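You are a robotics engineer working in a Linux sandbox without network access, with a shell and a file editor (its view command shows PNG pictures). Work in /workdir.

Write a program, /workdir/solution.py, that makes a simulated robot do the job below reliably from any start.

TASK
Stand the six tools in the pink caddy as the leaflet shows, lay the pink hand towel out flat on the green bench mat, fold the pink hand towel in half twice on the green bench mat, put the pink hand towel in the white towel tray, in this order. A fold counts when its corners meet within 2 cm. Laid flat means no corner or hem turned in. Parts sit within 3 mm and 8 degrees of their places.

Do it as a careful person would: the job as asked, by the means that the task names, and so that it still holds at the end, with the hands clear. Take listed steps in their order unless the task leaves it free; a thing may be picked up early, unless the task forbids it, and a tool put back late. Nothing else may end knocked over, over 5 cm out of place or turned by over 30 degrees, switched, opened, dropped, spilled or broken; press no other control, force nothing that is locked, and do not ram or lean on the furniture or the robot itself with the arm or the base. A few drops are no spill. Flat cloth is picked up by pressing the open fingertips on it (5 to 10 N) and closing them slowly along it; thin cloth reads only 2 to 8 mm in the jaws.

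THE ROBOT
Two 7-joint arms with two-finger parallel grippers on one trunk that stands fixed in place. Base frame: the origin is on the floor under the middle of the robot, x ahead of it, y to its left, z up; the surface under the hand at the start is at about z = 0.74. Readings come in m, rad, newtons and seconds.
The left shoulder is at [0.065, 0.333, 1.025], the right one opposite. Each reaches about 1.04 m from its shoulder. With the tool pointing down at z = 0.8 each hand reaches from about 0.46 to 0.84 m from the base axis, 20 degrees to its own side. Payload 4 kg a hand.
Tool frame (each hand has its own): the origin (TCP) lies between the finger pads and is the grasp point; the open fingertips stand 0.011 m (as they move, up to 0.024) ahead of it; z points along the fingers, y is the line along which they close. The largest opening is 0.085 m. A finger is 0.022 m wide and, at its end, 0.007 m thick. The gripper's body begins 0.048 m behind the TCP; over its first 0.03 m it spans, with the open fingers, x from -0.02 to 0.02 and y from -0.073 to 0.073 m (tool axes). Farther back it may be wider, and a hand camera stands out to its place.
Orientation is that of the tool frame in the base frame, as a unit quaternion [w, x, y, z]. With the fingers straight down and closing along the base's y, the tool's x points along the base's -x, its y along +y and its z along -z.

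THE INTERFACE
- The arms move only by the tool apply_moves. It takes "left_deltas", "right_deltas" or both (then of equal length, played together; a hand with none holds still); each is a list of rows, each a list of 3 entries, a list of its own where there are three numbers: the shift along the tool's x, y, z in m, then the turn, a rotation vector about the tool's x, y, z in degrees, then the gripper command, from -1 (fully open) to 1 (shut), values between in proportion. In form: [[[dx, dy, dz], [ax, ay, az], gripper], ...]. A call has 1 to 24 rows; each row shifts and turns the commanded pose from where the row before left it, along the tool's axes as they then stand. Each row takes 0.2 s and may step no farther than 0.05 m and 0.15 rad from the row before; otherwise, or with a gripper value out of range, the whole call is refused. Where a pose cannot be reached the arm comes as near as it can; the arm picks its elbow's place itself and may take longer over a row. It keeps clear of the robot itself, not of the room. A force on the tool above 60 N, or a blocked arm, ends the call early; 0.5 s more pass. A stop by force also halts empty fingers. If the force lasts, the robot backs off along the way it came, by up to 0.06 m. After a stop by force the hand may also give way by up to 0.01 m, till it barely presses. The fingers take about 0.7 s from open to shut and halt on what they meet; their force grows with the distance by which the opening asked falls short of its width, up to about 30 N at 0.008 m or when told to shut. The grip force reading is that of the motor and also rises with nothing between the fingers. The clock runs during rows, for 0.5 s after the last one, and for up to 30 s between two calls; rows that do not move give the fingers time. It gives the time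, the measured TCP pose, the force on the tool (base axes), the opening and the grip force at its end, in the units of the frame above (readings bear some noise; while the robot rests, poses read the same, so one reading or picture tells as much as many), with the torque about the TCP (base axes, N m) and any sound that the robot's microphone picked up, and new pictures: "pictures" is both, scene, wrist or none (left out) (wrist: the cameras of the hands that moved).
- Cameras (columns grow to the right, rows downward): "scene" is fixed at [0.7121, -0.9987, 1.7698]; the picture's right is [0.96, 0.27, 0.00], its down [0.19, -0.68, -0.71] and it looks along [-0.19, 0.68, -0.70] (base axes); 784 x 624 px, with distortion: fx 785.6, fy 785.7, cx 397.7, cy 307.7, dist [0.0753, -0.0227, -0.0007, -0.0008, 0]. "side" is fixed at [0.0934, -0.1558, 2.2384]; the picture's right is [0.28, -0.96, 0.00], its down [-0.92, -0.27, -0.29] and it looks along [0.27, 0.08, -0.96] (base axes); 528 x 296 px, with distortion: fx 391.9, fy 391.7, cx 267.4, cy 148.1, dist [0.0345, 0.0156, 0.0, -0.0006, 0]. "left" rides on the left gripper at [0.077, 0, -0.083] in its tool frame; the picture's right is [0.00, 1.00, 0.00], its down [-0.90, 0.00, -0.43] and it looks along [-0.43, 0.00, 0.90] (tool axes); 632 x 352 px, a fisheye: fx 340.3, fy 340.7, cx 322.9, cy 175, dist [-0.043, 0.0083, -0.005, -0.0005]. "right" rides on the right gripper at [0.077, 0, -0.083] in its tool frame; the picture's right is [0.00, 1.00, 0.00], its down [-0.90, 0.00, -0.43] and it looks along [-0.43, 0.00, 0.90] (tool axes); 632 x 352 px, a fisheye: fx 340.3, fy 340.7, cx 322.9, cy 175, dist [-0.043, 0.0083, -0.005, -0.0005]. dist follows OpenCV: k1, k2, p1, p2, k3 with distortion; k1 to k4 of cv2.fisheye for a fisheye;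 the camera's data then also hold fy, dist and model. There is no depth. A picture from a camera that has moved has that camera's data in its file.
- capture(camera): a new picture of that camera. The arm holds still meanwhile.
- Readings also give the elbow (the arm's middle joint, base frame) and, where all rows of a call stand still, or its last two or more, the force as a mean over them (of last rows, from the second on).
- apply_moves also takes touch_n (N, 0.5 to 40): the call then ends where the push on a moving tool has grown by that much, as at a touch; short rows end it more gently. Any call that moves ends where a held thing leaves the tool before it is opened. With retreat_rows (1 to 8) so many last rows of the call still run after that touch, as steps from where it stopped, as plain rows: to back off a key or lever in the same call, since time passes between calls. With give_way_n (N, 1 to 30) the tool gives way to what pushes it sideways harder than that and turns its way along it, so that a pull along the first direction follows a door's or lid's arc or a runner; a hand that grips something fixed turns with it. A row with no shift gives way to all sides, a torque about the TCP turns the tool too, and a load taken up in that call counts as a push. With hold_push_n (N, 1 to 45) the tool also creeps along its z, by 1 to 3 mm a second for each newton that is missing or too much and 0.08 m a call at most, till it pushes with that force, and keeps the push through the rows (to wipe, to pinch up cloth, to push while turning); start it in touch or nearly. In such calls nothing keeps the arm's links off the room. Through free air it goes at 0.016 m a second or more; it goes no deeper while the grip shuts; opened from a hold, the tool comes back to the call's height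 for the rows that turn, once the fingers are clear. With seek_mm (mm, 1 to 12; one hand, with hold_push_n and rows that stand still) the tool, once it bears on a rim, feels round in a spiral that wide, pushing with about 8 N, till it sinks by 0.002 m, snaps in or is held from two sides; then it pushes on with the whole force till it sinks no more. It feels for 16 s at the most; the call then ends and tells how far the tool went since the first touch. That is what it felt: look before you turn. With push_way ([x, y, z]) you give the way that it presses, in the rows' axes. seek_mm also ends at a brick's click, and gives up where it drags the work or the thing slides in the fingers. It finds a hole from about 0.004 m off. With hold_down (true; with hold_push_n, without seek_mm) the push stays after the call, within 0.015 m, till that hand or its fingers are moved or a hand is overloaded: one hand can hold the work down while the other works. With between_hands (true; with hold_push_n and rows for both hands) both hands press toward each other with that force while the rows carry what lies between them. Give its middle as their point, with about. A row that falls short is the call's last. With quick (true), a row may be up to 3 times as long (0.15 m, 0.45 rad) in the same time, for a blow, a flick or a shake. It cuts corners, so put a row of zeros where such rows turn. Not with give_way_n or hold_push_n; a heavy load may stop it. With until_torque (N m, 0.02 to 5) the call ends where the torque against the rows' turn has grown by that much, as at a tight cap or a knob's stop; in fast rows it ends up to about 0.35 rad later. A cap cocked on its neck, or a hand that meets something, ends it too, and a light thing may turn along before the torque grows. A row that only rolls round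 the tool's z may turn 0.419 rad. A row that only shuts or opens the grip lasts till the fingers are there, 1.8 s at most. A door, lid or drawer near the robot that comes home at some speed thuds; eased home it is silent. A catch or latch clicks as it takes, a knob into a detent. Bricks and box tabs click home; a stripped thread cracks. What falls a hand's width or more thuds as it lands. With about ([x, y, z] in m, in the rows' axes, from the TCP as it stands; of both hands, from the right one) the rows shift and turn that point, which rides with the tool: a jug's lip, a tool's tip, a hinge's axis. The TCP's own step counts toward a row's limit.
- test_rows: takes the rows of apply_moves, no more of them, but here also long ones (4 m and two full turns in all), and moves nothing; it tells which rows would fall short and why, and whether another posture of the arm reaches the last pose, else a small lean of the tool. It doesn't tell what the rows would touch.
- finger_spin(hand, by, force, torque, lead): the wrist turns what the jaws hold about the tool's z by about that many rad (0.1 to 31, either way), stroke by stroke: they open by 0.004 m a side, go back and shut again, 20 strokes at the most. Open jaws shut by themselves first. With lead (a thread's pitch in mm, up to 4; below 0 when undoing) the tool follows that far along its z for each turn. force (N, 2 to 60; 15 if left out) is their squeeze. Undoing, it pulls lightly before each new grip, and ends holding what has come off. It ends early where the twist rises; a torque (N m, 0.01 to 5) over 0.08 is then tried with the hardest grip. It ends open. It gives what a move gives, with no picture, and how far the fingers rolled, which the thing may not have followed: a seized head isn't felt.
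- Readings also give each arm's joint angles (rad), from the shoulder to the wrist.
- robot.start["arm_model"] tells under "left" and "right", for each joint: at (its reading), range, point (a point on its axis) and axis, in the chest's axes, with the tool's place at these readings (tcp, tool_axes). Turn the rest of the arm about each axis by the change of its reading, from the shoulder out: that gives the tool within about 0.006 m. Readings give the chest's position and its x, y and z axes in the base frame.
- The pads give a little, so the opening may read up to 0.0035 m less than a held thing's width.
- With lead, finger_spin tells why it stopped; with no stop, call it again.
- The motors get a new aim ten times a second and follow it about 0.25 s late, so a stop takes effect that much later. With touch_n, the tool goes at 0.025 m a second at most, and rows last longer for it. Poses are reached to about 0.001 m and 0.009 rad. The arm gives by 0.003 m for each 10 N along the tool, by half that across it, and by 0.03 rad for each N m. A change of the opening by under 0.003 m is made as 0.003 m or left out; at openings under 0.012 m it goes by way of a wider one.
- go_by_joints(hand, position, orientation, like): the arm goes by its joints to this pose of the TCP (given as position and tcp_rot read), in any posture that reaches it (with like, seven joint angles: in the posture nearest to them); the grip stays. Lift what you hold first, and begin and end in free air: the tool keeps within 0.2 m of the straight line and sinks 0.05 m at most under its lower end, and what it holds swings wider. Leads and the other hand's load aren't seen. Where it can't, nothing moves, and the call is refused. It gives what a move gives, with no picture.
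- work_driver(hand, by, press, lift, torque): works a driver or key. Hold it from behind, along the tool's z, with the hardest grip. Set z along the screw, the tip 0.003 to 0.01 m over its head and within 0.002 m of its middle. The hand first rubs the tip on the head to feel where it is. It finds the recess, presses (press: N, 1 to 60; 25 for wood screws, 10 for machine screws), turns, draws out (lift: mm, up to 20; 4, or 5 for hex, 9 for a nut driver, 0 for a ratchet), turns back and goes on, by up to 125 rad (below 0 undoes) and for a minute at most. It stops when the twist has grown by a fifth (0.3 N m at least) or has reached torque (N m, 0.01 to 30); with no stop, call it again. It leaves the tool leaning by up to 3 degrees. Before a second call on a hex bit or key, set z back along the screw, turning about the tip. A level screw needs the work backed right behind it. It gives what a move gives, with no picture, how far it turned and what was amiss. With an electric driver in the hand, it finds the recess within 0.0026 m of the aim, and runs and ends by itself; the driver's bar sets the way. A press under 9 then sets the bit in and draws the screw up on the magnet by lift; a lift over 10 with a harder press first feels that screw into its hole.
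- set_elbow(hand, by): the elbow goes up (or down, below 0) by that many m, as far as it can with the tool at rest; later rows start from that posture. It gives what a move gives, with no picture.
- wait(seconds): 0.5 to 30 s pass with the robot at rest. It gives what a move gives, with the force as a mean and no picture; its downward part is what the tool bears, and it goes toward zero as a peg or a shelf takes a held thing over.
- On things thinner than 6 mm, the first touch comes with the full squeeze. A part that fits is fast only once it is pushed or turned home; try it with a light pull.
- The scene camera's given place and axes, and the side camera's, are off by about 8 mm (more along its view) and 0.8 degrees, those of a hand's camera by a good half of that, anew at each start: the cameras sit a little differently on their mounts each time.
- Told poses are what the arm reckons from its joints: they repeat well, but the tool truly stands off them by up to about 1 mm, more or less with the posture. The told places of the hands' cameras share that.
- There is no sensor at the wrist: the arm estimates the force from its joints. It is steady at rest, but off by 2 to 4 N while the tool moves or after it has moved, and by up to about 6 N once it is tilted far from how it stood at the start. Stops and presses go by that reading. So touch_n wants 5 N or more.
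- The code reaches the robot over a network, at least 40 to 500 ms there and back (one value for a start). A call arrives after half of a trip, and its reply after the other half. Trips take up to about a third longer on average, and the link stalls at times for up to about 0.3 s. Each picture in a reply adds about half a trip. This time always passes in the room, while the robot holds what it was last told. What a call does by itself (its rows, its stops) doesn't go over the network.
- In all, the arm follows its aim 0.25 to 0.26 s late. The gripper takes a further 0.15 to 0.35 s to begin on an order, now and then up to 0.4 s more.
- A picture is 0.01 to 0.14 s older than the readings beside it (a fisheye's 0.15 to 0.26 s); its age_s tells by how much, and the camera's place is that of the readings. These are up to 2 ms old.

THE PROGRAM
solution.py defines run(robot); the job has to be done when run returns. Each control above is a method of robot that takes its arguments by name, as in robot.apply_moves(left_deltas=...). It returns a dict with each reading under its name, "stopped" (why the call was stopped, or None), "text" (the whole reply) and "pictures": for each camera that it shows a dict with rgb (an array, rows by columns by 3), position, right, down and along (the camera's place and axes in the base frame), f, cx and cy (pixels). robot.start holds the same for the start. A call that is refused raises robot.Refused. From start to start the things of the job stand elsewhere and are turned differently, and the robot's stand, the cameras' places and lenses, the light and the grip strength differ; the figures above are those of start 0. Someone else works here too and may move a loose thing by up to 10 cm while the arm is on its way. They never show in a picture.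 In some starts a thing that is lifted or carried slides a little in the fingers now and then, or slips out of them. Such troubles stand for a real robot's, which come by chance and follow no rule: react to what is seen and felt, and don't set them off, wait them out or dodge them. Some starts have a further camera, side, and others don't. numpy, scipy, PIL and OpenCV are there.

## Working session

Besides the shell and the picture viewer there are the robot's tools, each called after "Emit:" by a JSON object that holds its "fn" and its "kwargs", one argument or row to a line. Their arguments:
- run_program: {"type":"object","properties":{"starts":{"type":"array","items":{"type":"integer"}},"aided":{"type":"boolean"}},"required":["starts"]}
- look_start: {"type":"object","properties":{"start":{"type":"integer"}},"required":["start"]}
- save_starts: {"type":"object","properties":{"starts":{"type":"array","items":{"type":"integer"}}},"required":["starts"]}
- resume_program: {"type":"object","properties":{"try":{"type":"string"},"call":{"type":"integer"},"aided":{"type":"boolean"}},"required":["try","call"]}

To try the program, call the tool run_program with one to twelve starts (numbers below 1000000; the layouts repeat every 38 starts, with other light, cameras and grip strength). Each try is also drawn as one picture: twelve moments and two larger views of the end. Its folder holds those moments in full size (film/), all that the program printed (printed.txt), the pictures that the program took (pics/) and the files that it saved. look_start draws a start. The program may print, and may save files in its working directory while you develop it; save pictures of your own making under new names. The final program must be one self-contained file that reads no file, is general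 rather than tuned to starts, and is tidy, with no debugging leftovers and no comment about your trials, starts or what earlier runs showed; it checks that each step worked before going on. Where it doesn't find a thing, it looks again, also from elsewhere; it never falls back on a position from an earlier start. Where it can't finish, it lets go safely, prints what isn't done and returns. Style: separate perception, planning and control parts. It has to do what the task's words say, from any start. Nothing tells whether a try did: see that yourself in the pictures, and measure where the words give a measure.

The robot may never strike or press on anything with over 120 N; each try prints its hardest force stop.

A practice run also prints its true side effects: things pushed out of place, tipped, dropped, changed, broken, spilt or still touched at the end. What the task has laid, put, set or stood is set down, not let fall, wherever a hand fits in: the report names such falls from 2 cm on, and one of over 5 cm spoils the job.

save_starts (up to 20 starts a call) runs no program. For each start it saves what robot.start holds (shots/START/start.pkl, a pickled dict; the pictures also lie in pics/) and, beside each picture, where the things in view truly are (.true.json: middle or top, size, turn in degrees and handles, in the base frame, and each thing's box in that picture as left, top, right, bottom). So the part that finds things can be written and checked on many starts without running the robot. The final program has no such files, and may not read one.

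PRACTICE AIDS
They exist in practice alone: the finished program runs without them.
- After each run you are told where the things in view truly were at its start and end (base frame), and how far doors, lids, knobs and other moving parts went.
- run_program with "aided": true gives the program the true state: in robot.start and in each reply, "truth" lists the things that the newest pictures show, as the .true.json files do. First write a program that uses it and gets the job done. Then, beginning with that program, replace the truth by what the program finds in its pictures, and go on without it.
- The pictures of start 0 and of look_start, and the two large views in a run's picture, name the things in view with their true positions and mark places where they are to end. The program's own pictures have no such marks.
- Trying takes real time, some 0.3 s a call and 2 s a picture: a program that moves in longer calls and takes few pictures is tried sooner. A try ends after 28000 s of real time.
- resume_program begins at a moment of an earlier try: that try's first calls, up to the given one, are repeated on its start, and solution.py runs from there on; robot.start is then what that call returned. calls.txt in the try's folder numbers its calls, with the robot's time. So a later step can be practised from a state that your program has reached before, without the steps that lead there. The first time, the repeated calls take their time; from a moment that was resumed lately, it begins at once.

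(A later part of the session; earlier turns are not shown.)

View /workdir/view/a.png

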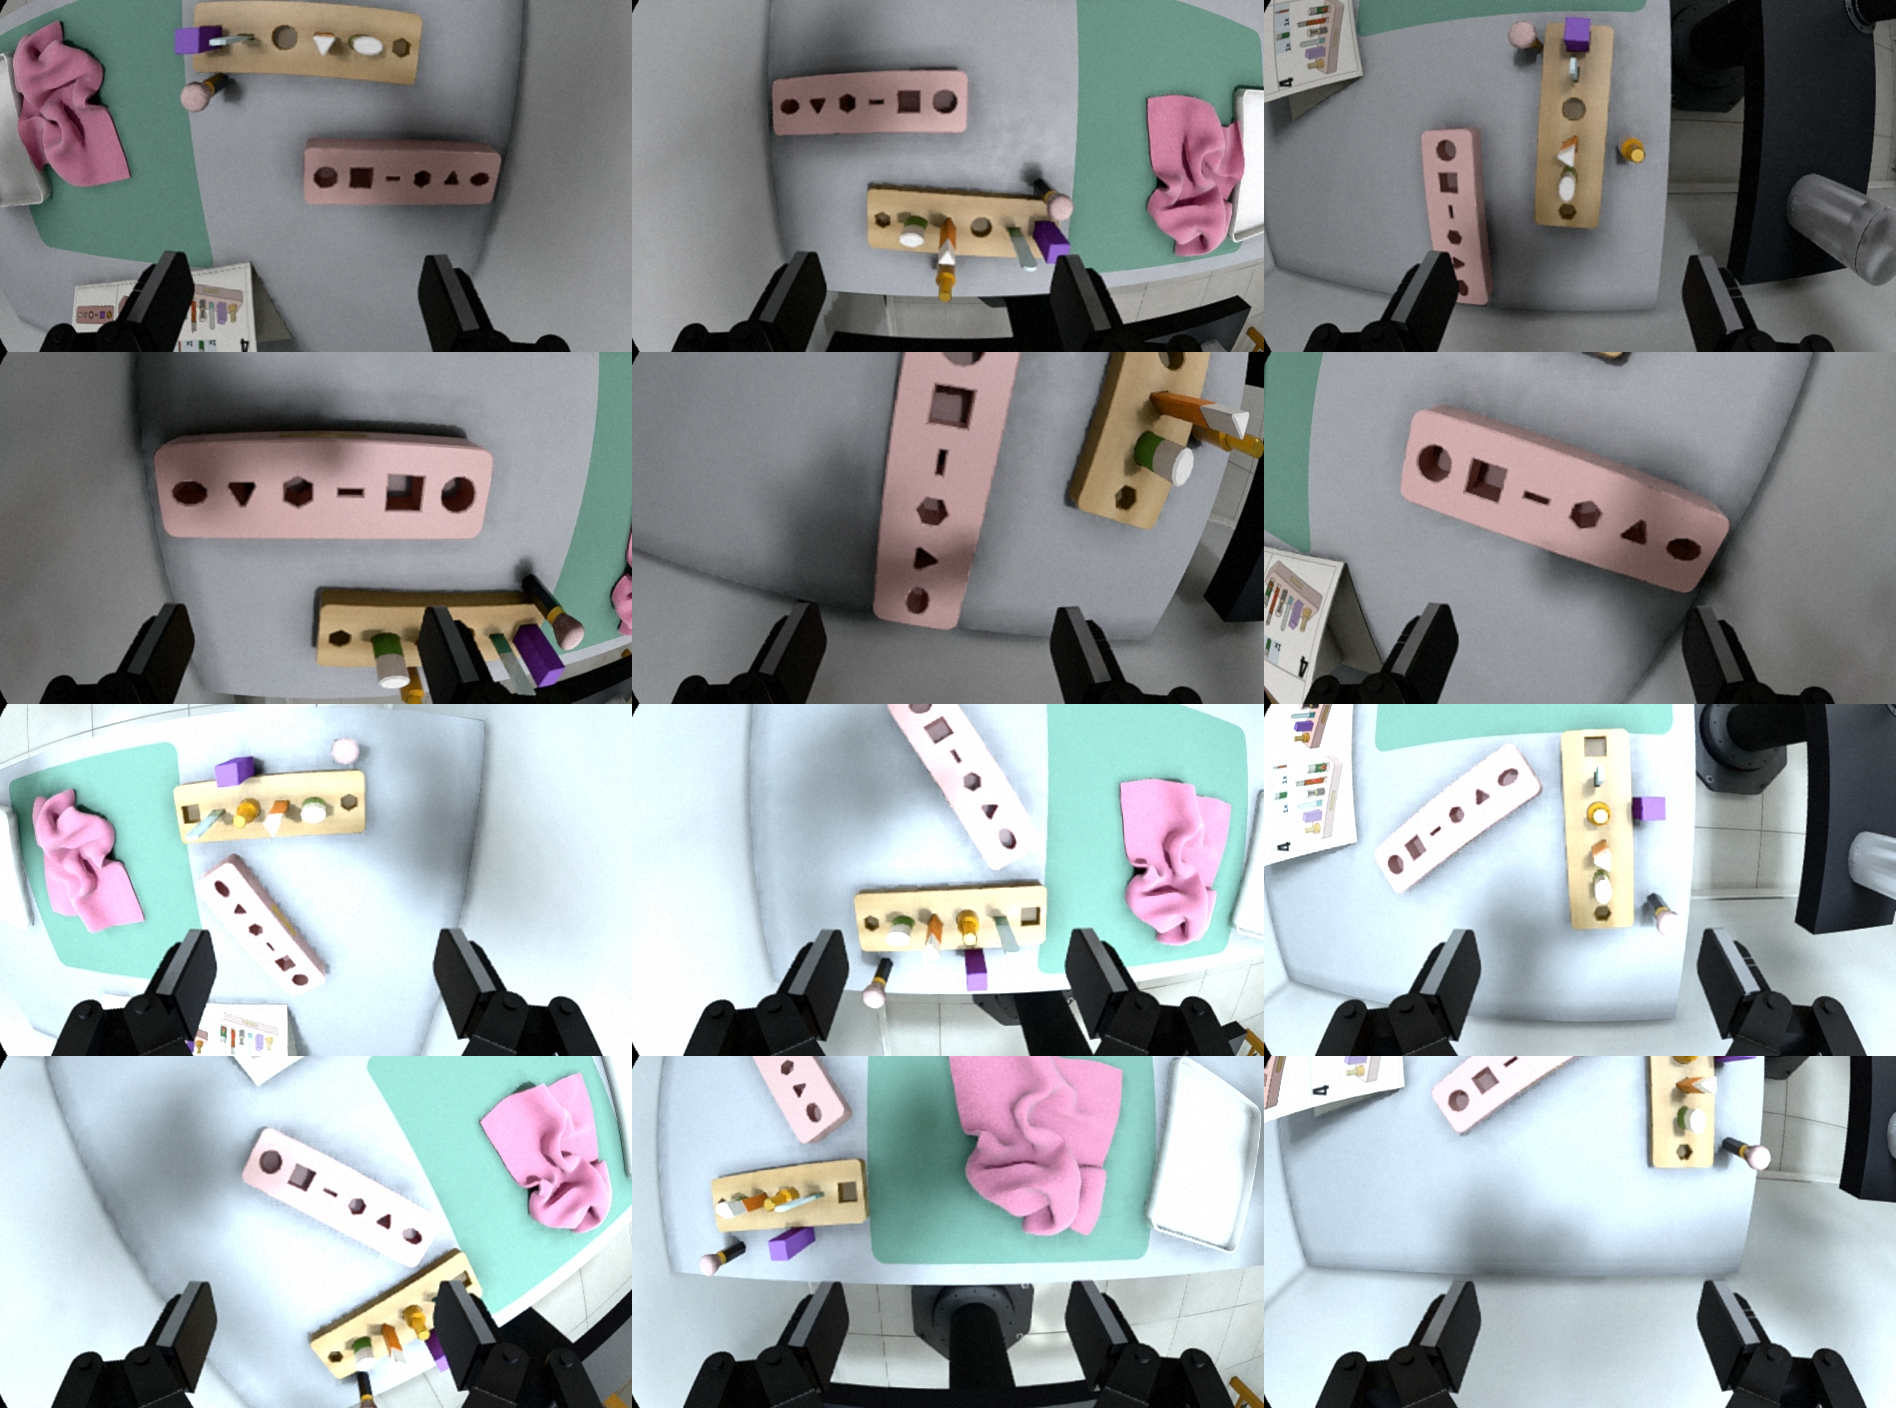

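```bash
cd /workdir; wc -l src/*; cat src/b_model.py src/c_cam.py
```

```text
   120 src/a_core.py
   265 src/b_model.py
     1 src/b_model0.py
   103 src/c_cam.py
   195 src/c_find.py
   173 src/c_fit.py
   209 src/c_towel.py
   513 src/d_cloth.py
    99 src/d_kin.py
   271 src/d_plan.py
   194 src/e_rig.py
   284 src/e_tools.py
   337 src/e_towel.py
    17 src/f_run.py
  2781 total


# ======================================================================================
# Models: the sizes and colours of the robot and of the things
# ======================================================================================

UPPER_ARM, FOREARM, TCP_TO_WRIST = 0.4208, 0.3144, 0.3095
FULL_OPENING = 0.085
CAMERA_ON_HAND = np.array([0.077, 0.0, -0.083])
BENCH_Z = 0.74
TOWEL_LENGTH, TOWEL_WIDTH, CLOTH, FOLD_TOLERANCE = 0.357, 0.278, 0.003, 0.02
BOARD_FLOOR, CADDY_FLOOR, SOCKET_DEPTH = 0.004, 0.012, 0.028

# Ranges of hue (degrees), saturation and lightness (1 for the grey bench top).
COLOURS = {
    "mat": ((136, 172), (0.14, 0.6), (0.15, 1.7)),
    "towel": ((-36, -7), (0.25, 1.1), (0.1, 2.0)),
    "washed-out towel": ((-62, -22), (0.1, 0.34), (0.9, 2.0)),
    "caddy": ((-5, 20), (0.12, 0.42), (0.4, 2.2)),
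    "wood": ((29, 46), (0.24, 0.64), (0.35, 1.8)),
    "amber": ((34.5, 52), (0.63, 1.1), (0.25, 1.9)),
    "orange": ((16, 33.5), (0.6, 1.1), (0.25, 1.9)),
    "purple": ((-102, -50), (0.28, 1.1), (0.05, 2.2)),
    "green": ((56, 128), (0.42, 1.1), (0.1, 1.0)),
    "teal": ((52, 178), (0.14, 0.75), (0.1, 0.9)),
    "glass": ((60, 205), (0.04, 0.16), (0.5, 2.0)),
    "bristle": ((-4, 29), (0.11, 0.55), (0.3, 1.8)),
    "black": (None, (-1.0, 1.1), (-1.0, 0.33)),
    "white": (None, (-1.0, 0.23), (0.55, 2.5)),
}


def ellipse(a, b, count=20):
    t = np.arange(count) * 2 * math.pi / count
    return np.c_[a * np.cos(t), b * np.sin(t)]


def circle(diameter):
    return ellipse(diameter / 2, diameter / 2)


def rounded_box(length, width, radius, count=4):
    corners = []
    for k, signs in enumerate([(1, 1), (-1, 1), (-1, -1), (1, -1)]):
        centre = np.array(signs) * [length / 2 - radius, width / 2 - radius]
        corners += [centre + radius * direction(90 * k + t) for t in np.linspace(0, 90, count)]
    return np.array(corners)


def box(length, width):
    return np.array([(1, 1), (-1, 1), (-1, -1), (1, -1)]) * [length / 2, width / 2]


def hexagon(across_flats):
    return np.array([across_flats / math.sqrt(3) * direction(30 + 60 * k) for k in range(6)])


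def triangle(to_side, to_tip):
    """An even triangle with cut tips; one tip points along +y."""
    half = (2 * to_side - to_tip) / math.sqrt(3)
    return np.array([to_tip * direction(t) + side * half * direction(t + 90)
                     for t in (90, 210, 330) for side in (-1, 1)])


def points_along(starts, ends, spacing):
    """Evenly spread points on straight edges, and the edges' directions there."""
    counts = np.maximum(1, np.round(np.linalg.norm(ends - starts, axis=1) / spacing)).astype(int)
    edge = np.repeat(np.arange(len(counts)), counts)
    share = (np.arange(len(edge)) - np.repeat(np.cumsum(counts) - counts, counts) + 0.5) / counts[edge]
    return starts[edge] + share[:, None] * (ends - starts)[edge], unit(ends - starts)[edge]


class Solid:
    """A convex piece of one colour: a section raised from z0 to z1, at the top scaled and shifted."""

    def __init__(self, colour, section, z0, z1, taper=1.0, lean=(0.0, 0.0)):
        self.colour, self.section, self.z0, self.z1 = colour, section, z0, z1
        low, high = at_height(section, z0), at_height(section * taper + lean, z1)
        n = len(section)
        side = unit(np.cross(np.roll(low, -1, axis=0) - low, high - low))
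        self.normals = np.vstack([side, -UP, UP])
        self.offsets = np.r_[(side * low).sum(axis=1), -z0, z1]
        self.corners = np.r_[low, high]
        self.centre = self.corners.mean(axis=0)
        index = np.arange(n)
        self.starts = np.r_[low, high, low]
        self.ends = np.r_[np.roll(low, -1, axis=0), np.roll(high, -1, axis=0), high]
        self.faces = np.c_[np.r_[index, index, index], np.r_[[n] * n, [n + 1] * n, np.roll(index, 1)]]

    def outline(self, eye, spacing):
        """Points and directions along the edges that bound the piece as seen from the eye."""
        facing = self.normals @ eye > self.offsets
        edges = facing[self.faces[:, 0]] != facing[self.faces[:, 1]]
        return points_along(self.starts[edges], self.ends[edges], spacing)

    def creases(self, eye, spacing):
        """Points and directions along the edges between two sides that are both turned to the eye."""
        facing = self.normals @ unit((eye - self.centre) * [1, 1, 0]) > 0.35
        edges = facing[self.faces].all(axis=1)
        return points_along(self.starts[edges], self.ends[edges], spacing)

    def hides(self, eye, points, swell=0.0):
        """Which of the points have the piece between them and the eye."""
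        start = self.normals @ eye - self.offsets - swell
        rate = (points - eye) @ self.normals.T
        with np.errstate(divide="ignore", invalid="ignore"):
            t = -start / rate
        enter = np.where(rate < 0, t, -np.inf).max(axis=-1)
        leave = np.where(rate >= 0, t, np.inf).min(axis=-1)
        return (enter < leave) & (enter < 1) & (leave > 0)

    def gaps(self, points):
        """How far each point is outside the piece, at the least; below 0 inside."""
        return (points @ self.normals.T - self.offsets).max(axis=-1)


def block(x, y, z, lean=(0.0, 0.0)):
    """A box between the given pairs of bounds."""
    return Solid(None, box(np.ptp(x), np.ptp(y)) + [np.mean(x), np.mean(y)], min(z), max(z), lean=lean)


@dataclass(eq=False)
class Shape:
    """A thing in its own frame: the origin under its middle, z up."""
    name: str
    solids: list
    holes: list = field(default_factory=list)
    spacing: float = 0.002

    @property
    def height(self):
        return max(solid.z1 for solid in self.solids)

    @property
    def footprint(self):
        return self.solids[0].section

    def wireframe(self):
        """Points on all edges, one for each small cell of space that they pass."""
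        points = np.vstack([np.r_[solid.corners, points_along(solid.starts, solid.ends, 0.008)[0]]
                            for solid in self.solids])
        return points[np.unique(np.round(points / 0.005), axis=0, return_index=True)[1]]

    def extent(self):
        return np.linalg.norm(self.wireframe, axis=1).max()

    def gaps(self, points):
        return np.min([solid.gaps(points) for solid in self.solids], axis=0)

    def hides(self, eye, points, swell=0.0):
        return np.any([solid.hides(eye, points, swell) for solid in self.solids], axis=0)


@dataclass(eq=False)
class Tool(Shape):
    """A tool, with its sockets and how it is gripped.

    It looks the same again after a turn by its symmetry. Flats are the turns of the hand against
    it at which the pads meet faces; at the turn lying_flat they close level when it lies on its
    side. The fingertips come down to grip_height above its foot, or when it lies to lying_height,
    and a grip makes it narrower by the share that give tells. Creased is a piece whose sides show
    different shades; they tell how the tool is turned where the grip does not.
    """
    hole: np.ndarray = None
    in_caddy: float = 0.0
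    in_board: float = 0.0
    symmetry: int = 360
    flats: tuple = (0,)
    lying_flat: int = 0
    grip_height: float = 0.0
    lying_height: float = None
    give: float = 0.0
    creased: Solid = None


ROUND = 30
BEVEL = 0.0012  # A tool's sides end this far above its foot.
PEN_SECTION = triangle(0.0055, 0.0101)
BRUSH_HANDLE = Solid("black", hexagon(0.018), BEVEL, 0.058)

# In the order of the leaflet's steps.
TOOLS = [
    Tool("almond oil bottle",
         [Solid("amber", circle(0.026), BEVEL, 0.042), Solid("amber", circle(0.026), 0.042, 0.047, 0.7),
          Solid("amber", circle(0.016), 0.047, 0.08)],
         hole=circle(0.0272), in_caddy=-0.095, in_board=0.0205, symmetry=ROUND, flats=tuple(range(0, 180, ROUND)),
         grip_height=0.051),
    Tool("shine block", [Solid("purple", box(0.024, 0.024), BEVEL, 0.09)],
         hole=box(0.0252, 0.0252), in_caddy=-0.055, in_board=0.1015, symmetry=90, flats=(0, 90),
         grip_height=0.054, give=0.18),
    Tool("dusting brush",
         [BRUSH_HANDLE, Solid("amber", circle(0.017), 0.058, 0.068),
          Solid("bristle", circle(0.016), 0.068, 0.087, 1.75), Solid("bristle", circle(0.028), 0.087, 0.098, 0.7)],
         hole=hexagon(0.0192), in_caddy=0.0175, in_board=-0.103, symmetry=60, flats=tuple(range(0, 180, 30)),
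         lying_flat=30, grip_height=0.07, lying_height=0.031, creased=BRUSH_HANDLE),
    Tool("glass nail file",
         [Solid("teal", box(0.016, 0.004), BEVEL, 0.048), Solid("glass", box(0.016, 0.004), 0.048, 0.124)],
         hole=box(0.0172, 0.0052), in_caddy=-0.0175, in_board=0.0615, symmetry=180, lying_flat=90, grip_height=0.07),
    Tool("balm stick",
         [Solid("green", ellipse(0.013, 0.008), BEVEL, 0.046), Solid("white", ellipse(0.013, 0.008), 0.046, 0.074)],
         hole=ellipse(0.0136, 0.0086), in_caddy=0.095, in_board=-0.0605, symmetry=180, lying_flat=90,
         grip_height=0.043),
    Tool("corrector pen", [Solid("orange", PEN_SECTION, BEVEL, 0.08), Solid("white", PEN_SECTION, 0.08, 0.112)],
         hole=triangle(0.0061, 0.0107), in_caddy=0.055, in_board=-0.02, symmetry=120, flats=(0, 60, 120),
         lying_flat=90, grip_height=0.062),
]
CADDY = Shape("caddy", [Solid("caddy", rounded_box(0.24, 0.07, 0.011), 0, 0.04)],
              [at_height(tool.hole + [tool.in_caddy, 0], 0.039) for tool in TOOLS], 0.005)
BOARD = Shape("parts board", [Solid("wood", rounded_box(0.246, 0.08, 0.008), 0, 0.024)],
              [at_height(tool.hole + [tool.in_board, 0], 0.0235) for tool in TOOLS], 0.005)
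MAT = Shape("bench mat", [Solid("mat", rounded_box(0.42, 0.40, 0.02), -0.001, 0)], spacing=0.008)
TRAY = Shape("towel tray", [Solid("white", rounded_box(0.215, 0.265, 0.02), -0.002, -0.001)]
             + [block((side * 0.0975, side * 0.1075), (-0.128, 0.128), (0, 0.03)) for side in (-1, 1)]
             + [block((-0.103, 0.103), (side * 0.1225, side * 0.1325), (0, 0.03)) for side in (-1, 1)])

# The fixed furniture, and the space in which the leaflet may stand, in the mat's frame.
BENCH_FRONT = -0.238
FURNITURE = Shape("furniture", [block((-1.0, 1.0), (0.62, 0.7), (-0.7, 1.5)),
                                block((0.245, 0.6), (-0.7, 0.7), (0.62, 1.5))])
LEAFLET_SPACE = Shape("leaflet", [block((0.175, 0.4), (-0.28, 0.36), (0, 0.27), lean=(0.1, 0))])
ROBOT_STAND = Shape("stand", [block((-0.3, 0.14), (-0.6, 0.6), (0.5, 0.875))])


def socket(tool, holder, holder_pose):
    """Where the tool stands in the caddy or in the board."""
    return holder_pose @ Pose([tool.in_caddy, 0, CADDY_FLOOR] if holder is CADDY else [tool.in_board, 0, BOARD_FLOOR])


def stands_in(tool, pose, holder, things):
    return holder in things and np.linalg.norm(pose.p - socket(tool, holder, things[holder]).p) < 0.005


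def lying(tool, foot_xy, bearing):
    """The tool on its side on the bench, its top toward the bearing."""
    R = rot("z", bearing) @ rot("y", 90) @ rot("z", -tool.lying_flat)
    return Pose(at_height(foot_xy, BENCH_Z - (tool.solids[0].corners @ R[2]).min()), R)


def fingertip_reach(opening):
    """How far the fingertips stand ahead of the TCP."""
    return 0.024 - 0.013 * (opening / FULL_OPENING) ** 2.4


def gripper(opening):
    return gripper_opened_by(round(max(opening, 0.0) * 1000))


@functools.cache
def gripper_opened_by(millimetres):
    """Fingers, their links, body, wrist and camera, in the tool frame."""
    half, tip = millimetres / 2000, fingertip_reach(millimetres / 1000)
    solids = []
    for side in (-1, 1):
        solids += [block((-0.011, 0.011), (side * half, side * (half + 0.008)), (tip - 0.018, tip)),
                   block((-0.011, 0.011), (side * half, side * (half + 0.015)), (tip - 0.04, tip - 0.018)),
                   block((-0.02, 0.02), (side * (half + 0.004), side * (half + 0.03)), (-0.048, tip - 0.04))]
    span = min(0.073, half + 0.052)
    return Shape("gripper", solids + [
        block((-0.02, 0.02), (-span, span), (-0.11, -0.048)),
        Solid(None, ellipse(0.046, 0.046, 8), -0.24, -0.078),
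        block((-0.055, 0), (-0.017, 0.017), (-0.125, -0.082)),
        block((0.04, 0.102), (-0.015, 0.015), (-0.125, -0.075)),
        block((0.03, 0.082), (-0.047, 0.047), (-0.175, -0.13))])


# ======================================================================================
# Perception
# ======================================================================================


def grey_of(rgb, known=None):
    """The logarithm of the colour that the grey bench top has in a picture.

    With the grey that the same camera showed before, only the brightness is found anew.
    """
    pixels = np.log(cv2.blur(rgb, (5, 5))[::4, ::4].reshape(-1, 3) + 6.0)
    pixels = pixels[pixels.mean(axis=1) > 4.2]
    grey = np.full(3, 5.1) if known is None else known
    for width in (0.25, 0.1, 0.05) if known is None else (0.06,):
        plain = pixels[np.ptp(pixels - grey, axis=1) < width]
        if len(plain) > 600:
            cast = np.median(plain - plain.mean(axis=1, keepdims=True), axis=0) if known is None else grey
            grey = cast - cast.mean() + np.median(plain.mean(axis=1))
    return grey


def ramp(value, low, high, soft):
    return np.clip((value - low) / soft + 0.5, 0, 1) * np.clip((high - value) / soft + 0.5, 0, 1)


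def colour_match(tones, colour):
    """How well (0 to 1) the tones, as View.tones gives them, fit a named colour."""
    (hue, saturation, light), (hues, saturations, lights) = tones, COLOURS[colour]
    match = ramp(light, *lights, 0.06) * ramp(saturation, *saturations, 0.03)
    if hues:
        half = (hues[1] - hues[0]) / 2
        match = match * ramp(wrap(hue - hues[0] - half), -half, half, 3.0)
    return match.astype(np.float32)


def sample(image, pixels):
    """Bilinear lookup at any array of pixel positions; 0 outside the picture."""
    flat = np.asarray(pixels, np.float32).reshape(-1, 2)
    grid = np.resize(flat, (len(flat) // 1024 + 1, 1024, 2))
    values = cv2.remap(image, grid, None, cv2.INTER_LINEAR).reshape((-1,) + image.shape[2:])
    return values[:len(flat)].reshape(np.shape(pixels)[:-1] + image.shape[2:])


class View:
    """One picture with its camera model."""

    def __init__(self, picture, mount_error=None, known_grey=None):
        self.rgb = np.ascontiguousarray(picture["rgb"], np.uint8)
        self.image = cv2.GaussianBlur(self.rgb.astype(np.float32), (0, 0), 0.7)
        self.grey = grey_of(self.rgb, known_grey)
        self.image_tones = self.tones(self.image)
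        self.usable = np.ones(self.rgb.shape[:2], np.float32)
        self.matches = {}
        u, _, v = np.linalg.svd(np.array([picture["right"], picture["down"], picture["along"]], float).T)
        self.told = Pose(picture["position"], u @ v)
        self.pose = self.told if mount_error is None else self.told.nudged(mount_error)
        self.focal = np.array([picture["f"], picture.get("fy", picture["f"])], float)
        self.centre = np.array([picture["cx"], picture["cy"]], float)
        self.dist = np.array(picture.get("dist", np.zeros(5)), float)
        self.fisheye = picture.get("model") == "fisheye"

    def tones(self, colours):
        """Hue (degrees), saturation and lightness, with the camera's colour cast taken out."""
        red, green, blue = np.moveaxis((colours + 6.0) * np.exp(-self.grey).astype(np.float32), -1, 0)
        light = np.maximum(np.maximum(red, green), blue)
        hue = np.degrees(np.arctan2(math.sqrt(3) * (green - blue), 2 * red - green - blue))
        return hue, (light - np.minimum(np.minimum(red, green), blue)) / (light + 0.03), light

    def match(self, colour):
        if colour not in self.matches:
            self.matches[colour] = colour_match(self.image_tones, colour) * self.usable
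        return self.matches[colour]

    def blank_out(self, solids, pose, border):
        """Marks what these solids cover, and so many pixels around, as not to be used."""
        for solid in solids:
            hull = cv2.convexHull(np.round(self.project(pose.to_world(solid.corners))).astype(np.int32))
            cv2.fillConvexPoly(self.usable, hull, 0.0)
            cv2.polylines(self.usable, [hull], True, 0.0, 2 * border)
        self.matches = {}

    def project(self, points, pose=None):
        X, k = (pose or self.pose).to_local(points), self.dist
        if self.fisheye:
            r = np.hypot(X[..., 0], X[..., 1]) + 1e-12
            t = np.minimum(np.arctan2(r, X[..., 2]), 1.5)
            t2 = t * t
            xy = X[..., :2] * (t * (1 + t2 * (k[0] + t2 * (k[1] + t2 * (k[2] + t2 * k[3])))) / r)[..., None]
        else:
            x, y = np.moveaxis(np.clip(X[..., :2] / np.maximum(X[..., 2:], 1e-3), -1.5, 1.5), -1, 0)
            r2 = x * x + y * y
            gain = 1 + r2 * (k[0] + r2 * (k[1] + r2 * k[4]))
            xy = np.stack([x * gain + 2 * k[2] * x * y + k[3] * (r2 + 2 * x * x),
                           y * gain + 2 * k[3] * x * y + k[2] * (r2 + 2 * y * y)], axis=-1)
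        return xy * self.focal + self.centre

    def shows(self, colour, points):
        return sample(self.match(colour), self.project(points))

    def covers(self, points):
        return sample(self.usable, self.project(points))
```

```bash
cd /workdir; cat src/c_fit.py src/c_find.py
```

```text
# ---------------------------------------------------------------- fitting models to edges


@dataclass
class Sighting:
    """One thing in one view: where it is thought to be, and what may stand before it."""
    view: View
    shape: Shape
    pose: Pose
    others: dict = field(default_factory=dict)
    camera: Pose = None
    by_colour: bool = True


def in_sight(points, eye, things, swell=0.0):
    """Which of the points are hidden by none of the things (shapes with their poses)."""
    shown = np.ones(len(points), bool)
    for shape, pose in things.items():
        shown &= ~shape.hides(pose.to_local(eye), pose.to_local(points), swell)
    return shown


def expected_edges(sighting):
    """The visible edges of a thing: points, directions, colour, a point on their inner side, and kind."""
    shape, pose, camera = sighting.shape, sighting.pose, sighting.camera or sighting.view.pose
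    eye = pose.to_local(camera.p)
    edges = []
    lines = [(solid, solid.outline(eye, shape.spacing), "outline") for solid in shape.solids]
    if getattr(shape, "creased", None):
        lines.append((shape.creased, shape.creased.creases(eye, shape.spacing / 2), "crease"))
    for solid, (points, along), kind in lines:
        shown = in_sight(pose.to_world(points), camera.p, sighting.others, 0.0005)
        for other in shape.solids:
            if other is not solid:
                shown &= ~other.hides(eye, points, -0.0004)
        edges.append((points[shown], along[shown], solid.colour, solid.centre, kind))
    for rim in shape.holes:
        points, along = points_along(rim, np.roll(rim, -1, axis=0), 0.002)
        shown = in_sight(pose.to_world(points), camera.p, sighting.others, 0.0015)
        edges.append((points[shown], along[shown], shape.solids[0].colour, rim.mean(axis=0), "hole"))
    return [edge for edge in edges if len(edge[0])]


def measure_edges(sighting, reach):
    """Seeks each expected edge point across its edge, up to reach pixels away.

    Gives the points in the thing's frame, their normals in the picture, where along these each
    was found, and how clearly (0 to 1).
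    """
    view, pose = sighting.view, sighting.pose
    steps = np.arange(-reach - 2.5, reach + 2.51, 0.5)
    found = [(np.zeros((0, 3)), np.zeros((0, 2)), np.zeros(0), np.zeros(0))]
    for points, along, colour, middle, kind in expected_edges(sighting):
        pixels = view.project(pose.to_world(points), sighting.camera)
        tangent = unit(view.project(pose.to_world(points + 1e-4 * along), sighting.camera) - pixels)
        normal = tangent[:, ::-1] * [1, -1]
        inward = view.project(pose.to_world(points + 0.01 * (middle - points)), sighting.camera) - pixels
        normal *= np.where(((normal * inward).sum(axis=1) > 0) == (kind == "hole"), 1, -1)[:, None]
        keep = np.min([sample(view.usable, pixels + t * normal) for t in (-3, 3)], axis=0) > 0.99
        if not keep.any():
            continue
        points, pixels, tangent, normal = points[keep], pixels[keep], tangent[keep], normal[keep]
        line = pixels[:, None] + steps[:, None] * normal[:, None]
        profile = np.mean([sample(view.image, line + t * tangent[:, None]) for t in (-1, 0, 1)], axis=0)
        change = profile[:, 6:-4] - profile[:, 4:-6]
        level = profile[:, :-10].mean(axis=-1) + profile[:, 10:].mean(axis=-1) + 30
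        match = colour_match(view.tones(profile), colour)
        if not sighting.by_colour:
            slope, gate = np.linalg.norm(change, axis=-1), 1.0
        elif kind == "hole":
            slope, gate = np.maximum(-change.mean(axis=-1), 0), match[:, :-10]
        elif kind == "crease":
            slope, gate = np.linalg.norm(change, axis=-1), match[:, :-10] * match[:, 10:]
        else:
            slope, gate = np.linalg.norm(change, axis=-1), match[:, :-10] * (1 - match[:, 10:])
        peak = slope >= ndimage.maximum_filter1d(slope, 3, axis=1, mode="constant", cval=np.inf)
        clarity = np.minimum(slope / level / 0.02, 4.0) * gate * peak
        best = np.argmax(clarity * np.exp(-0.5 * (steps[5:-5] / reach) ** 2), axis=1).clip(1, slope.shape[1] - 2)
        rows = np.arange(len(best))
        before, top, after = (slope[rows, best + k] for k in (-1, 0, 1))
        offset = steps[5:-5][best] + 0.25 * np.clip((after - before) / (2 * top - before - after + 1e-6), -1, 1)
        found.append((points, normal, (pixels * normal).sum(axis=1) + offset, np.minimum(clarity[rows, best], 1.0)))
    return [np.concatenate(column) for column in zip(*found)]


def edge_evidence(sighting, poses, blur=1, lengthwise=0.4):
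    """How clearly (0 to 1) the picture shows the thing's edges at each of these poses.

    Edges along the thing's length count for less, as they tell less.
    """
    view, edges = sighting.view, expected_edges(sighting) or [(np.zeros((1, 3)), UP[None])]
    points, along = (np.vstack([edge[k] for edge in edges]) for k in (0, 1))
    weight = np.where(np.abs(along[:, 2]) < 0.5, 1.0, lengthwise)
    pixels, ahead = (view.project([pose.to_world(p) for pose in poses]) for p in (points, points + 1e-4 * along))
    tangent = unit(ahead - pixels)
    normal = tangent[..., ::-1] * [1, -1]
    before, after = (np.mean([sample(view.image, pixels + side * normal + t * tangent) for t in (-1.5, 0, 1.5)], axis=0)
                     for side in (-blur, blur))
    clarity = np.minimum(np.linalg.norm(after - before, axis=-1) / (before + after + 30).mean(axis=-1) / 0.08, 1)
    weight = weight * sample(view.usable, pixels)
    return (clarity * weight).sum(axis=1) / (weight.sum(axis=1) + 2)


@dataclass
class Fit:
    """The unknowns that were found, and how many edge points were expected and were met."""
    values: np.ndarray
    expected: int
    met: int

    @property
    def share(self):
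        return self.met / max(self.expected, 1)


def fit_edges(sightings_for, leeway, reaches=(8, 5, 3, 2)):
    """Finds the unknowns (zero give or take leeway) that lay the expected edges on the seen ones."""
    leeway = np.array(leeway, float)
    x = np.zeros(len(leeway))
    for reach in reaches:
        measured = [measure_edges(sighting, reach) for sighting in sightings_for(x * leeway)]
        clarity = np.concatenate([m[3] for m in measured])

        def misfit(x):
            return np.concatenate([(s.view.project(s.pose.to_world(points), s.camera) * normal).sum(axis=1) - place
                                   for s, (points, normal, place, _) in zip(sightings_for(x * leeway), measured)])

        error = misfit(x)
        J = np.array([(misfit(x + 1e-3 * e) - error) / 1e-3 for e in np.eye(len(x))]).T
        step = np.zeros(len(x))
        for scale in np.geomspace(reach, max(0.5, reach / 5), 6):
            weight = clarity / (1 + ((error + J @ step) / scale) ** 2) ** 2
            step = -np.linalg.solve(J.T @ (J * weight[:, None]) + np.eye(len(x)), J.T @ (weight * error) + x)
        x = x + step
    return Fit(x * leeway, len(error), int(((np.abs(error + J @ step) < 1.2) & (clarity > 0.3)).sum()))


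def slid(pose, values):
    """The pose after a shift (x, y) and a turn in the bench's plane."""
    return Pose(pose.p + [values[0], values[1], 0], rot("z", math.degrees(values[2])) @ pose.R)


def without(things, *shapes):
    return {shape: pose for shape, pose in things.items() if shape not in shapes and shape is not MAT}


def track(shape, pose, views, things, reaches=(8, 5, 3, 2), leeway=(0.004, 0.004, 0.1)):
    """Refines the pose of a thing on the bench. Gives the pose and the fit."""
    others = without(things, shape)
    if isinstance(shape, Tool) and shape.symmetry == ROUND and pose.R[2, 2] > 0.9:
        leeway = (leeway[0], leeway[1], 1e-4)
    fit = fit_edges(lambda x: [Sighting(view, shape, slid(pose, x), others) for view in views], leeway, reaches)
    return slid(pose, fit.values), fit


def calibrate(views, things, loose, reaches=(14, 10, 7, 5, 3, 2, 2)):
    """Finds how a camera sits off its told place, from the edges of caddy and mat.

    The poses of the loose things are found along with it. Gives the error, these poses and the fit.
    """
    def poses(x):
        return {shape: slid(things[shape], x[6 + 3 * k:]) for k, shape in enumerate(loose)}

    def sightings(x):
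        placed = {**things, **poses(x)}
        return [Sighting(view, shape, placed[shape], without(things, shape), view.told.nudged(x[:6]))
                for view in views for shape in (CADDY, MAT)]

    leeways = [(0.005,) * 3, (0.01,) * 3] + [(0.01, 0.01, 1e-4 if shape is MAT else 0.03) for shape in loose]
    fit = fit_edges(sightings, np.concatenate(leeways), reaches)
    return fit.values[:6], poses(fit.values), fit


# ---------------------------------------------------------------- finding things


class Chart:
    """A grid over a part of the bench; rows run along x, columns along y."""

    def __init__(self, low, high, cell):
        self.low, self.cell = np.array(low[:2], float), cell
        self.xy = np.moveaxis(np.mgrid[low[0]:high[0]:cell, low[1]:high[1]:cell], 0, -1)

    def index(self, xy):
        """Column and row of places on the bench."""
        return ((np.asarray(xy)[..., :2] - self.low) / self.cell)[..., ::-1]

    def place(self, index):
        return self.low + np.asarray(index, float)[..., ::-1] * self.cell

    def shows(self, views, colours, z):
        points = at_height(self.xy, z)
        return np.max([view.shows(colour, points) for view in views for colour in colours], axis=0)


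def bench_chart(mat, cell):
    return Chart(mat.p[:2] + [BENCH_FRONT - 0.02, -0.75], mat.p[:2] + [0.26, 0.63], cell)


def off_footprint(shape, pose, xy):
    """How far places on the bench lie outside an upright thing's footprint; below 0 inside."""
    solid = shape.solids[0]
    return (pose.to_local(at_height(xy, 0.0))[..., :2] @ solid.normals[:-2, :2].T - solid.offsets[:-2]).max(axis=-1)


def best_stamp(shape, evidence, chart, yaws, band, ring):
    """Where the footprint has most evidence in a band inside its rim and least in a ring outside.

    Gives the pose and the difference of the two means.
    """
    count = math.ceil((np.linalg.norm(shape.footprint, axis=1).max() + ring) / chart.cell)
    stamp = np.moveaxis(np.mgrid[-count:count + 1, -count:count + 1], 0, -1) * chart.cell
    best = (None, -np.inf)
    for yaw in yaws:
        depth = off_footprint(shape, upright((0, 0), 0, yaw), stamp)
        inside, outside = ramp(depth, -band, 0, chart.cell), ramp(depth, 0, ring, chart.cell)
        kernel = (inside / inside.sum() - outside / outside.sum()).astype(np.float32)
        score = cv2.filter2D(evidence.astype(np.float32), -1, kernel, borderType=cv2.BORDER_CONSTANT)
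        cell = np.unravel_index(score.argmax(), score.shape)
        if score[cell] > best[1]:
            best = (upright(chart.xy[cell], BENCH_Z, yaw), float(score[cell]))
    return best


def find_mat(views, yaws=(0,)):
    chart = Chart((0.0, -0.8), (1.2, 0.8), 0.005)
    pose, score = best_stamp(MAT, chart.shows(views, ("mat", "towel"), BENCH_Z), chart, yaws, 0.06, 0.04)
    return pose if score > 0.2 else None


def find_holder(shape, views, things):
    """The caddy or the board; its holes tell which way round it stands."""
    chart = bench_chart(things[MAT], 0.004)
    evidence = chart.shows(views, [shape.solids[0].colour], BENCH_Z + 0.7 * shape.height)
    pose, score = best_stamp(shape, evidence, chart, range(0, 180, 4), 0.025, 0.02)
    if score < 0.25:
        return None
    fits = [track(shape, pose @ Pose(np.zeros(3), rot("z", turn)), views, things, (12, 8, 5, 3, 2), (0.01, 0.01, 0.1))
            for turn in (0, 180)]
    pose, fit = max(fits, key=lambda found: found[1].met)
    return pose if fit.share > 0.25 else None


def shows_both_ends(view, shape, pose):
    ends = np.outer([-1, 1], [shape.footprint[:, 0].max() + 0.01, 0, 0]) + UP * shape.height
    return view.covers(pose.to_world(ends)).min() > 0.5


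def find_tray(view, mat):
    """The tray, by the thin bright line of its rim."""
    chart = bench_chart(mat, 0.0025)
    _, saturation, light = view.image_tones
    ridge = cv2.morphologyEx(np.log(light), cv2.MORPH_TOPHAT, np.ones((7, 7), np.uint8))
    ridge = np.minimum(ridge / 0.1, 1.0) * (saturation < 0.15) * (light > 0.7) * view.usable
    evidence = sample(ridge.astype(np.float32), view.project(at_height(chart.xy, BENCH_Z + TRAY.height)))
    pose, score = best_stamp(TRAY, evidence, chart, np.arange(-90, 90, 1.5), 0.004, 0.012)
    return pose if score > 0.25 else None


def likeness(tool, feet, axis, views):
    """How well the views show a tool with its foot at each of these places and its top along the axis."""
    score = {solid.colour: np.zeros(len(feet)) for solid in tool.solids}
    count = {solid.colour: np.zeros(len(feet)) for solid in tool.solids}
    for view in views:
        front = view.pose.p - feet - axis * tool.height / 2
        front = unit(front - (front @ axis)[:, None] * axis)
        side = np.cross(axis, front)
        for solid in tool.solids:
            near, far = solid.offsets[:-2].min(), np.linalg.norm(solid.corners[:, :2], axis=1).max() + 0.004
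            probes = [(feet + z * axis + near * front, [feet + z * axis + sign * far * side for sign in (-1, 1)], 1)
                      for z in np.arange(solid.z0 + 0.004, solid.z1, 0.008)]
            if solid is tool.solids[-1]:
                top = feet + tool.height * axis
                probes.append((top, [top - far * front + 0.003 * axis], 3))
            for inside, outside, weight in probes:
                beside = np.mean([view.shows(solid.colour, p) for p in outside], axis=0) * (solid.colour != "white")
                score[solid.colour] += weight * view.shows(solid.colour, inside) * (1 - 0.7 * beside)
                count[solid.colour] += weight * view.covers(inside)
    shares = [score[colour] / (count[colour] + 1) for colour in score]
    return (np.mean(shares, axis=0) + np.min(shares, axis=0)) / 2


def tool_guesses(tool, views, things):
    """Poses worth a closer look: in either socket, standing loose, lying."""
    guesses = [socket(tool, holder, things[holder]) for holder in (BOARD, CADDY) if holder in things]
    xy = bench_chart(things[MAT], 0.003).xy.reshape(-1, 2)
    key = [solid for solid in tool.solids if solid.colour != "white"][-1]
    stances = [[upright((0, 0), BENCH_Z, 0)], [lying(tool, (0, 0), bearing) for bearing in range(0, 360, 12)]]
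    for poses in stances:
        spots = at_height(xy, poses[0].to_world(key.centre)[2])
        shown = np.mean([view.shows(key.colour, spots) for view in views], axis=0)
        spots = spots[shown > 0.55 - 0.1 * min(len(views), 3)]
        spots = spots[::len(spots) * len(poses) // 20000 + 1]
        if len(spots):
            feet = [spots - pose.R @ key.centre for pose in poses]
            scores = np.array([likeness(tool, f, pose.R[:, 2], views) for f, pose in zip(feet, poses)])
            k, i = np.unravel_index(scores.argmax(), scores.shape)
            turns = [0] if len(poses) > 1 or tool.symmetry == ROUND else range(0, tool.symmetry, tool.symmetry // 8)
            if scores[k, i] > 0.2:
                guesses += [Pose(feet[k][i], poses[k].R @ rot("z", turn)) for turn in turns]
    return guesses


def stands(pose):
    return pose.R[2, 2] > 0.9


def find_tool(tool, views, things):
    """The pose of a tool that the views bear out best, or None."""
    best, most = None, 0.0
    for guess in tool_guesses(tool, views, things):
        in_socket = stands(guess) and guess.p[2] > BENCH_Z + BOARD_FLOOR / 2
        pose, fit = track(tool, guess, views, things, leeway=(0.001, 0.001, 0.01) if in_socket else (0.005, 0.005, 0.2))
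        if in_socket:
            possible = np.linalg.norm(pose.p - guess.p) < 0.005
        else:
            possible = not stands(pose) or all(off_footprint(holder, things[holder], pose.p) > 0
                                               for holder in (BOARD, CADDY) if holder in things)
        colours = likeness(tool, pose.p[None], pose.R[:, 2], views)[0]
        score = colours * fit.share * math.sqrt(fit.met)
        if possible and fit.met >= 20 and fit.share > 0.25 and colours > 0.2 and score > most:
            best, most = guess if in_socket else pose, score
    return best


def find_held(tool, held, hand, view, others, pushed):
    """How a tool sits in the hand, where it last sat as held; None if the view does not show it there.

    It may sit a little across the pads, may have slid along its length or, once it has been pushed, may have tipped.
    The less likely such a slip is, the more clearly the picture has to show it.
    """
    pads = Pose([0, 0, 0.008])

    def placed(across, slide, tip, turn, roll, sideways=0.0):
        in_pads = pads.nudged([across, sideways, 0, roll, tip, 0]) @ pads.inverse()
        return in_pads @ held.nudged([0, 0, -slide, 0, 0, turn])

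    def sighting(x):
        pose = placed(*x[:6])
        return Sighting(view, tool, hand @ Pose(pose.p, np.diag([1, 1 - x[6], 1]) @ pose.R), others, by_colour=False)

    kinds = [(np.zeros((1, 3)), 0.0), (np.outer([-3, -2, 2, 3], [0.0006, 0, 0]), 0.02),
             (np.outer(np.arange(-7 if pushed else 2, 15), [0, 0.002, 0]), 0.12 if pushed else 0.05)]
    if pushed:
        kinds.append((np.outer(np.radians(np.arange(-20, 21)), [0, 0, 1]), 0.12))
    turns, rolls = (np.radians(np.arange(-24, 30, 12)), (-0.06, 0, 0.06)) if tool.creased else ([0], [0])
    leeway = [0.0007, 0.001, 0.006, *((0.1, 0.02) if tool.creased else (0.003, 0.005)), 0.0004, tool.give / 8 + 1e-4]
    found = []
    for turn, roll, (slips, doubt) in itertools.product(turns, rolls, kinds):
        start = np.array([0, 0, 0, turn, roll, 0, tool.give])
        poses = [hand @ placed(*slip, turn, roll) for slip in slips]
        start[:3] = slips[edge_evidence(sighting(start), poses, blur=2, lengthwise=0.1).argmax()]
        x = start + fit_edges(lambda x: [sighting(start + x)], leeway, (3, 2, 2)).values
        clarity = edge_evidence(sighting(x), [sighting(x).pose])[0]
        found.append((clarity - doubt, clarity, x))
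    _, clarity, x = max(found, key=lambda entry: entry[0])
    return placed(*x[:6]) if clarity > 0.6 else None


def seen_at(tool, pose, view, things):
    """How clearly (0 to 1) the view shows a tool within a millimetre or two of a pose; None if it is out of sight."""
    def sighting(x):
        return Sighting(view, tool, slid(pose, x), without(things, tool), by_colour=False)

    fit = fit_edges(lambda x: [sighting(x)], (0.0008, 0.0008, 0.1 if tool.creased else 0.01), (4, 3, 2))
    return edge_evidence(sighting(fit.values), [slid(pose, fit.values)])[0] if fit.expected >= 30 else None
```

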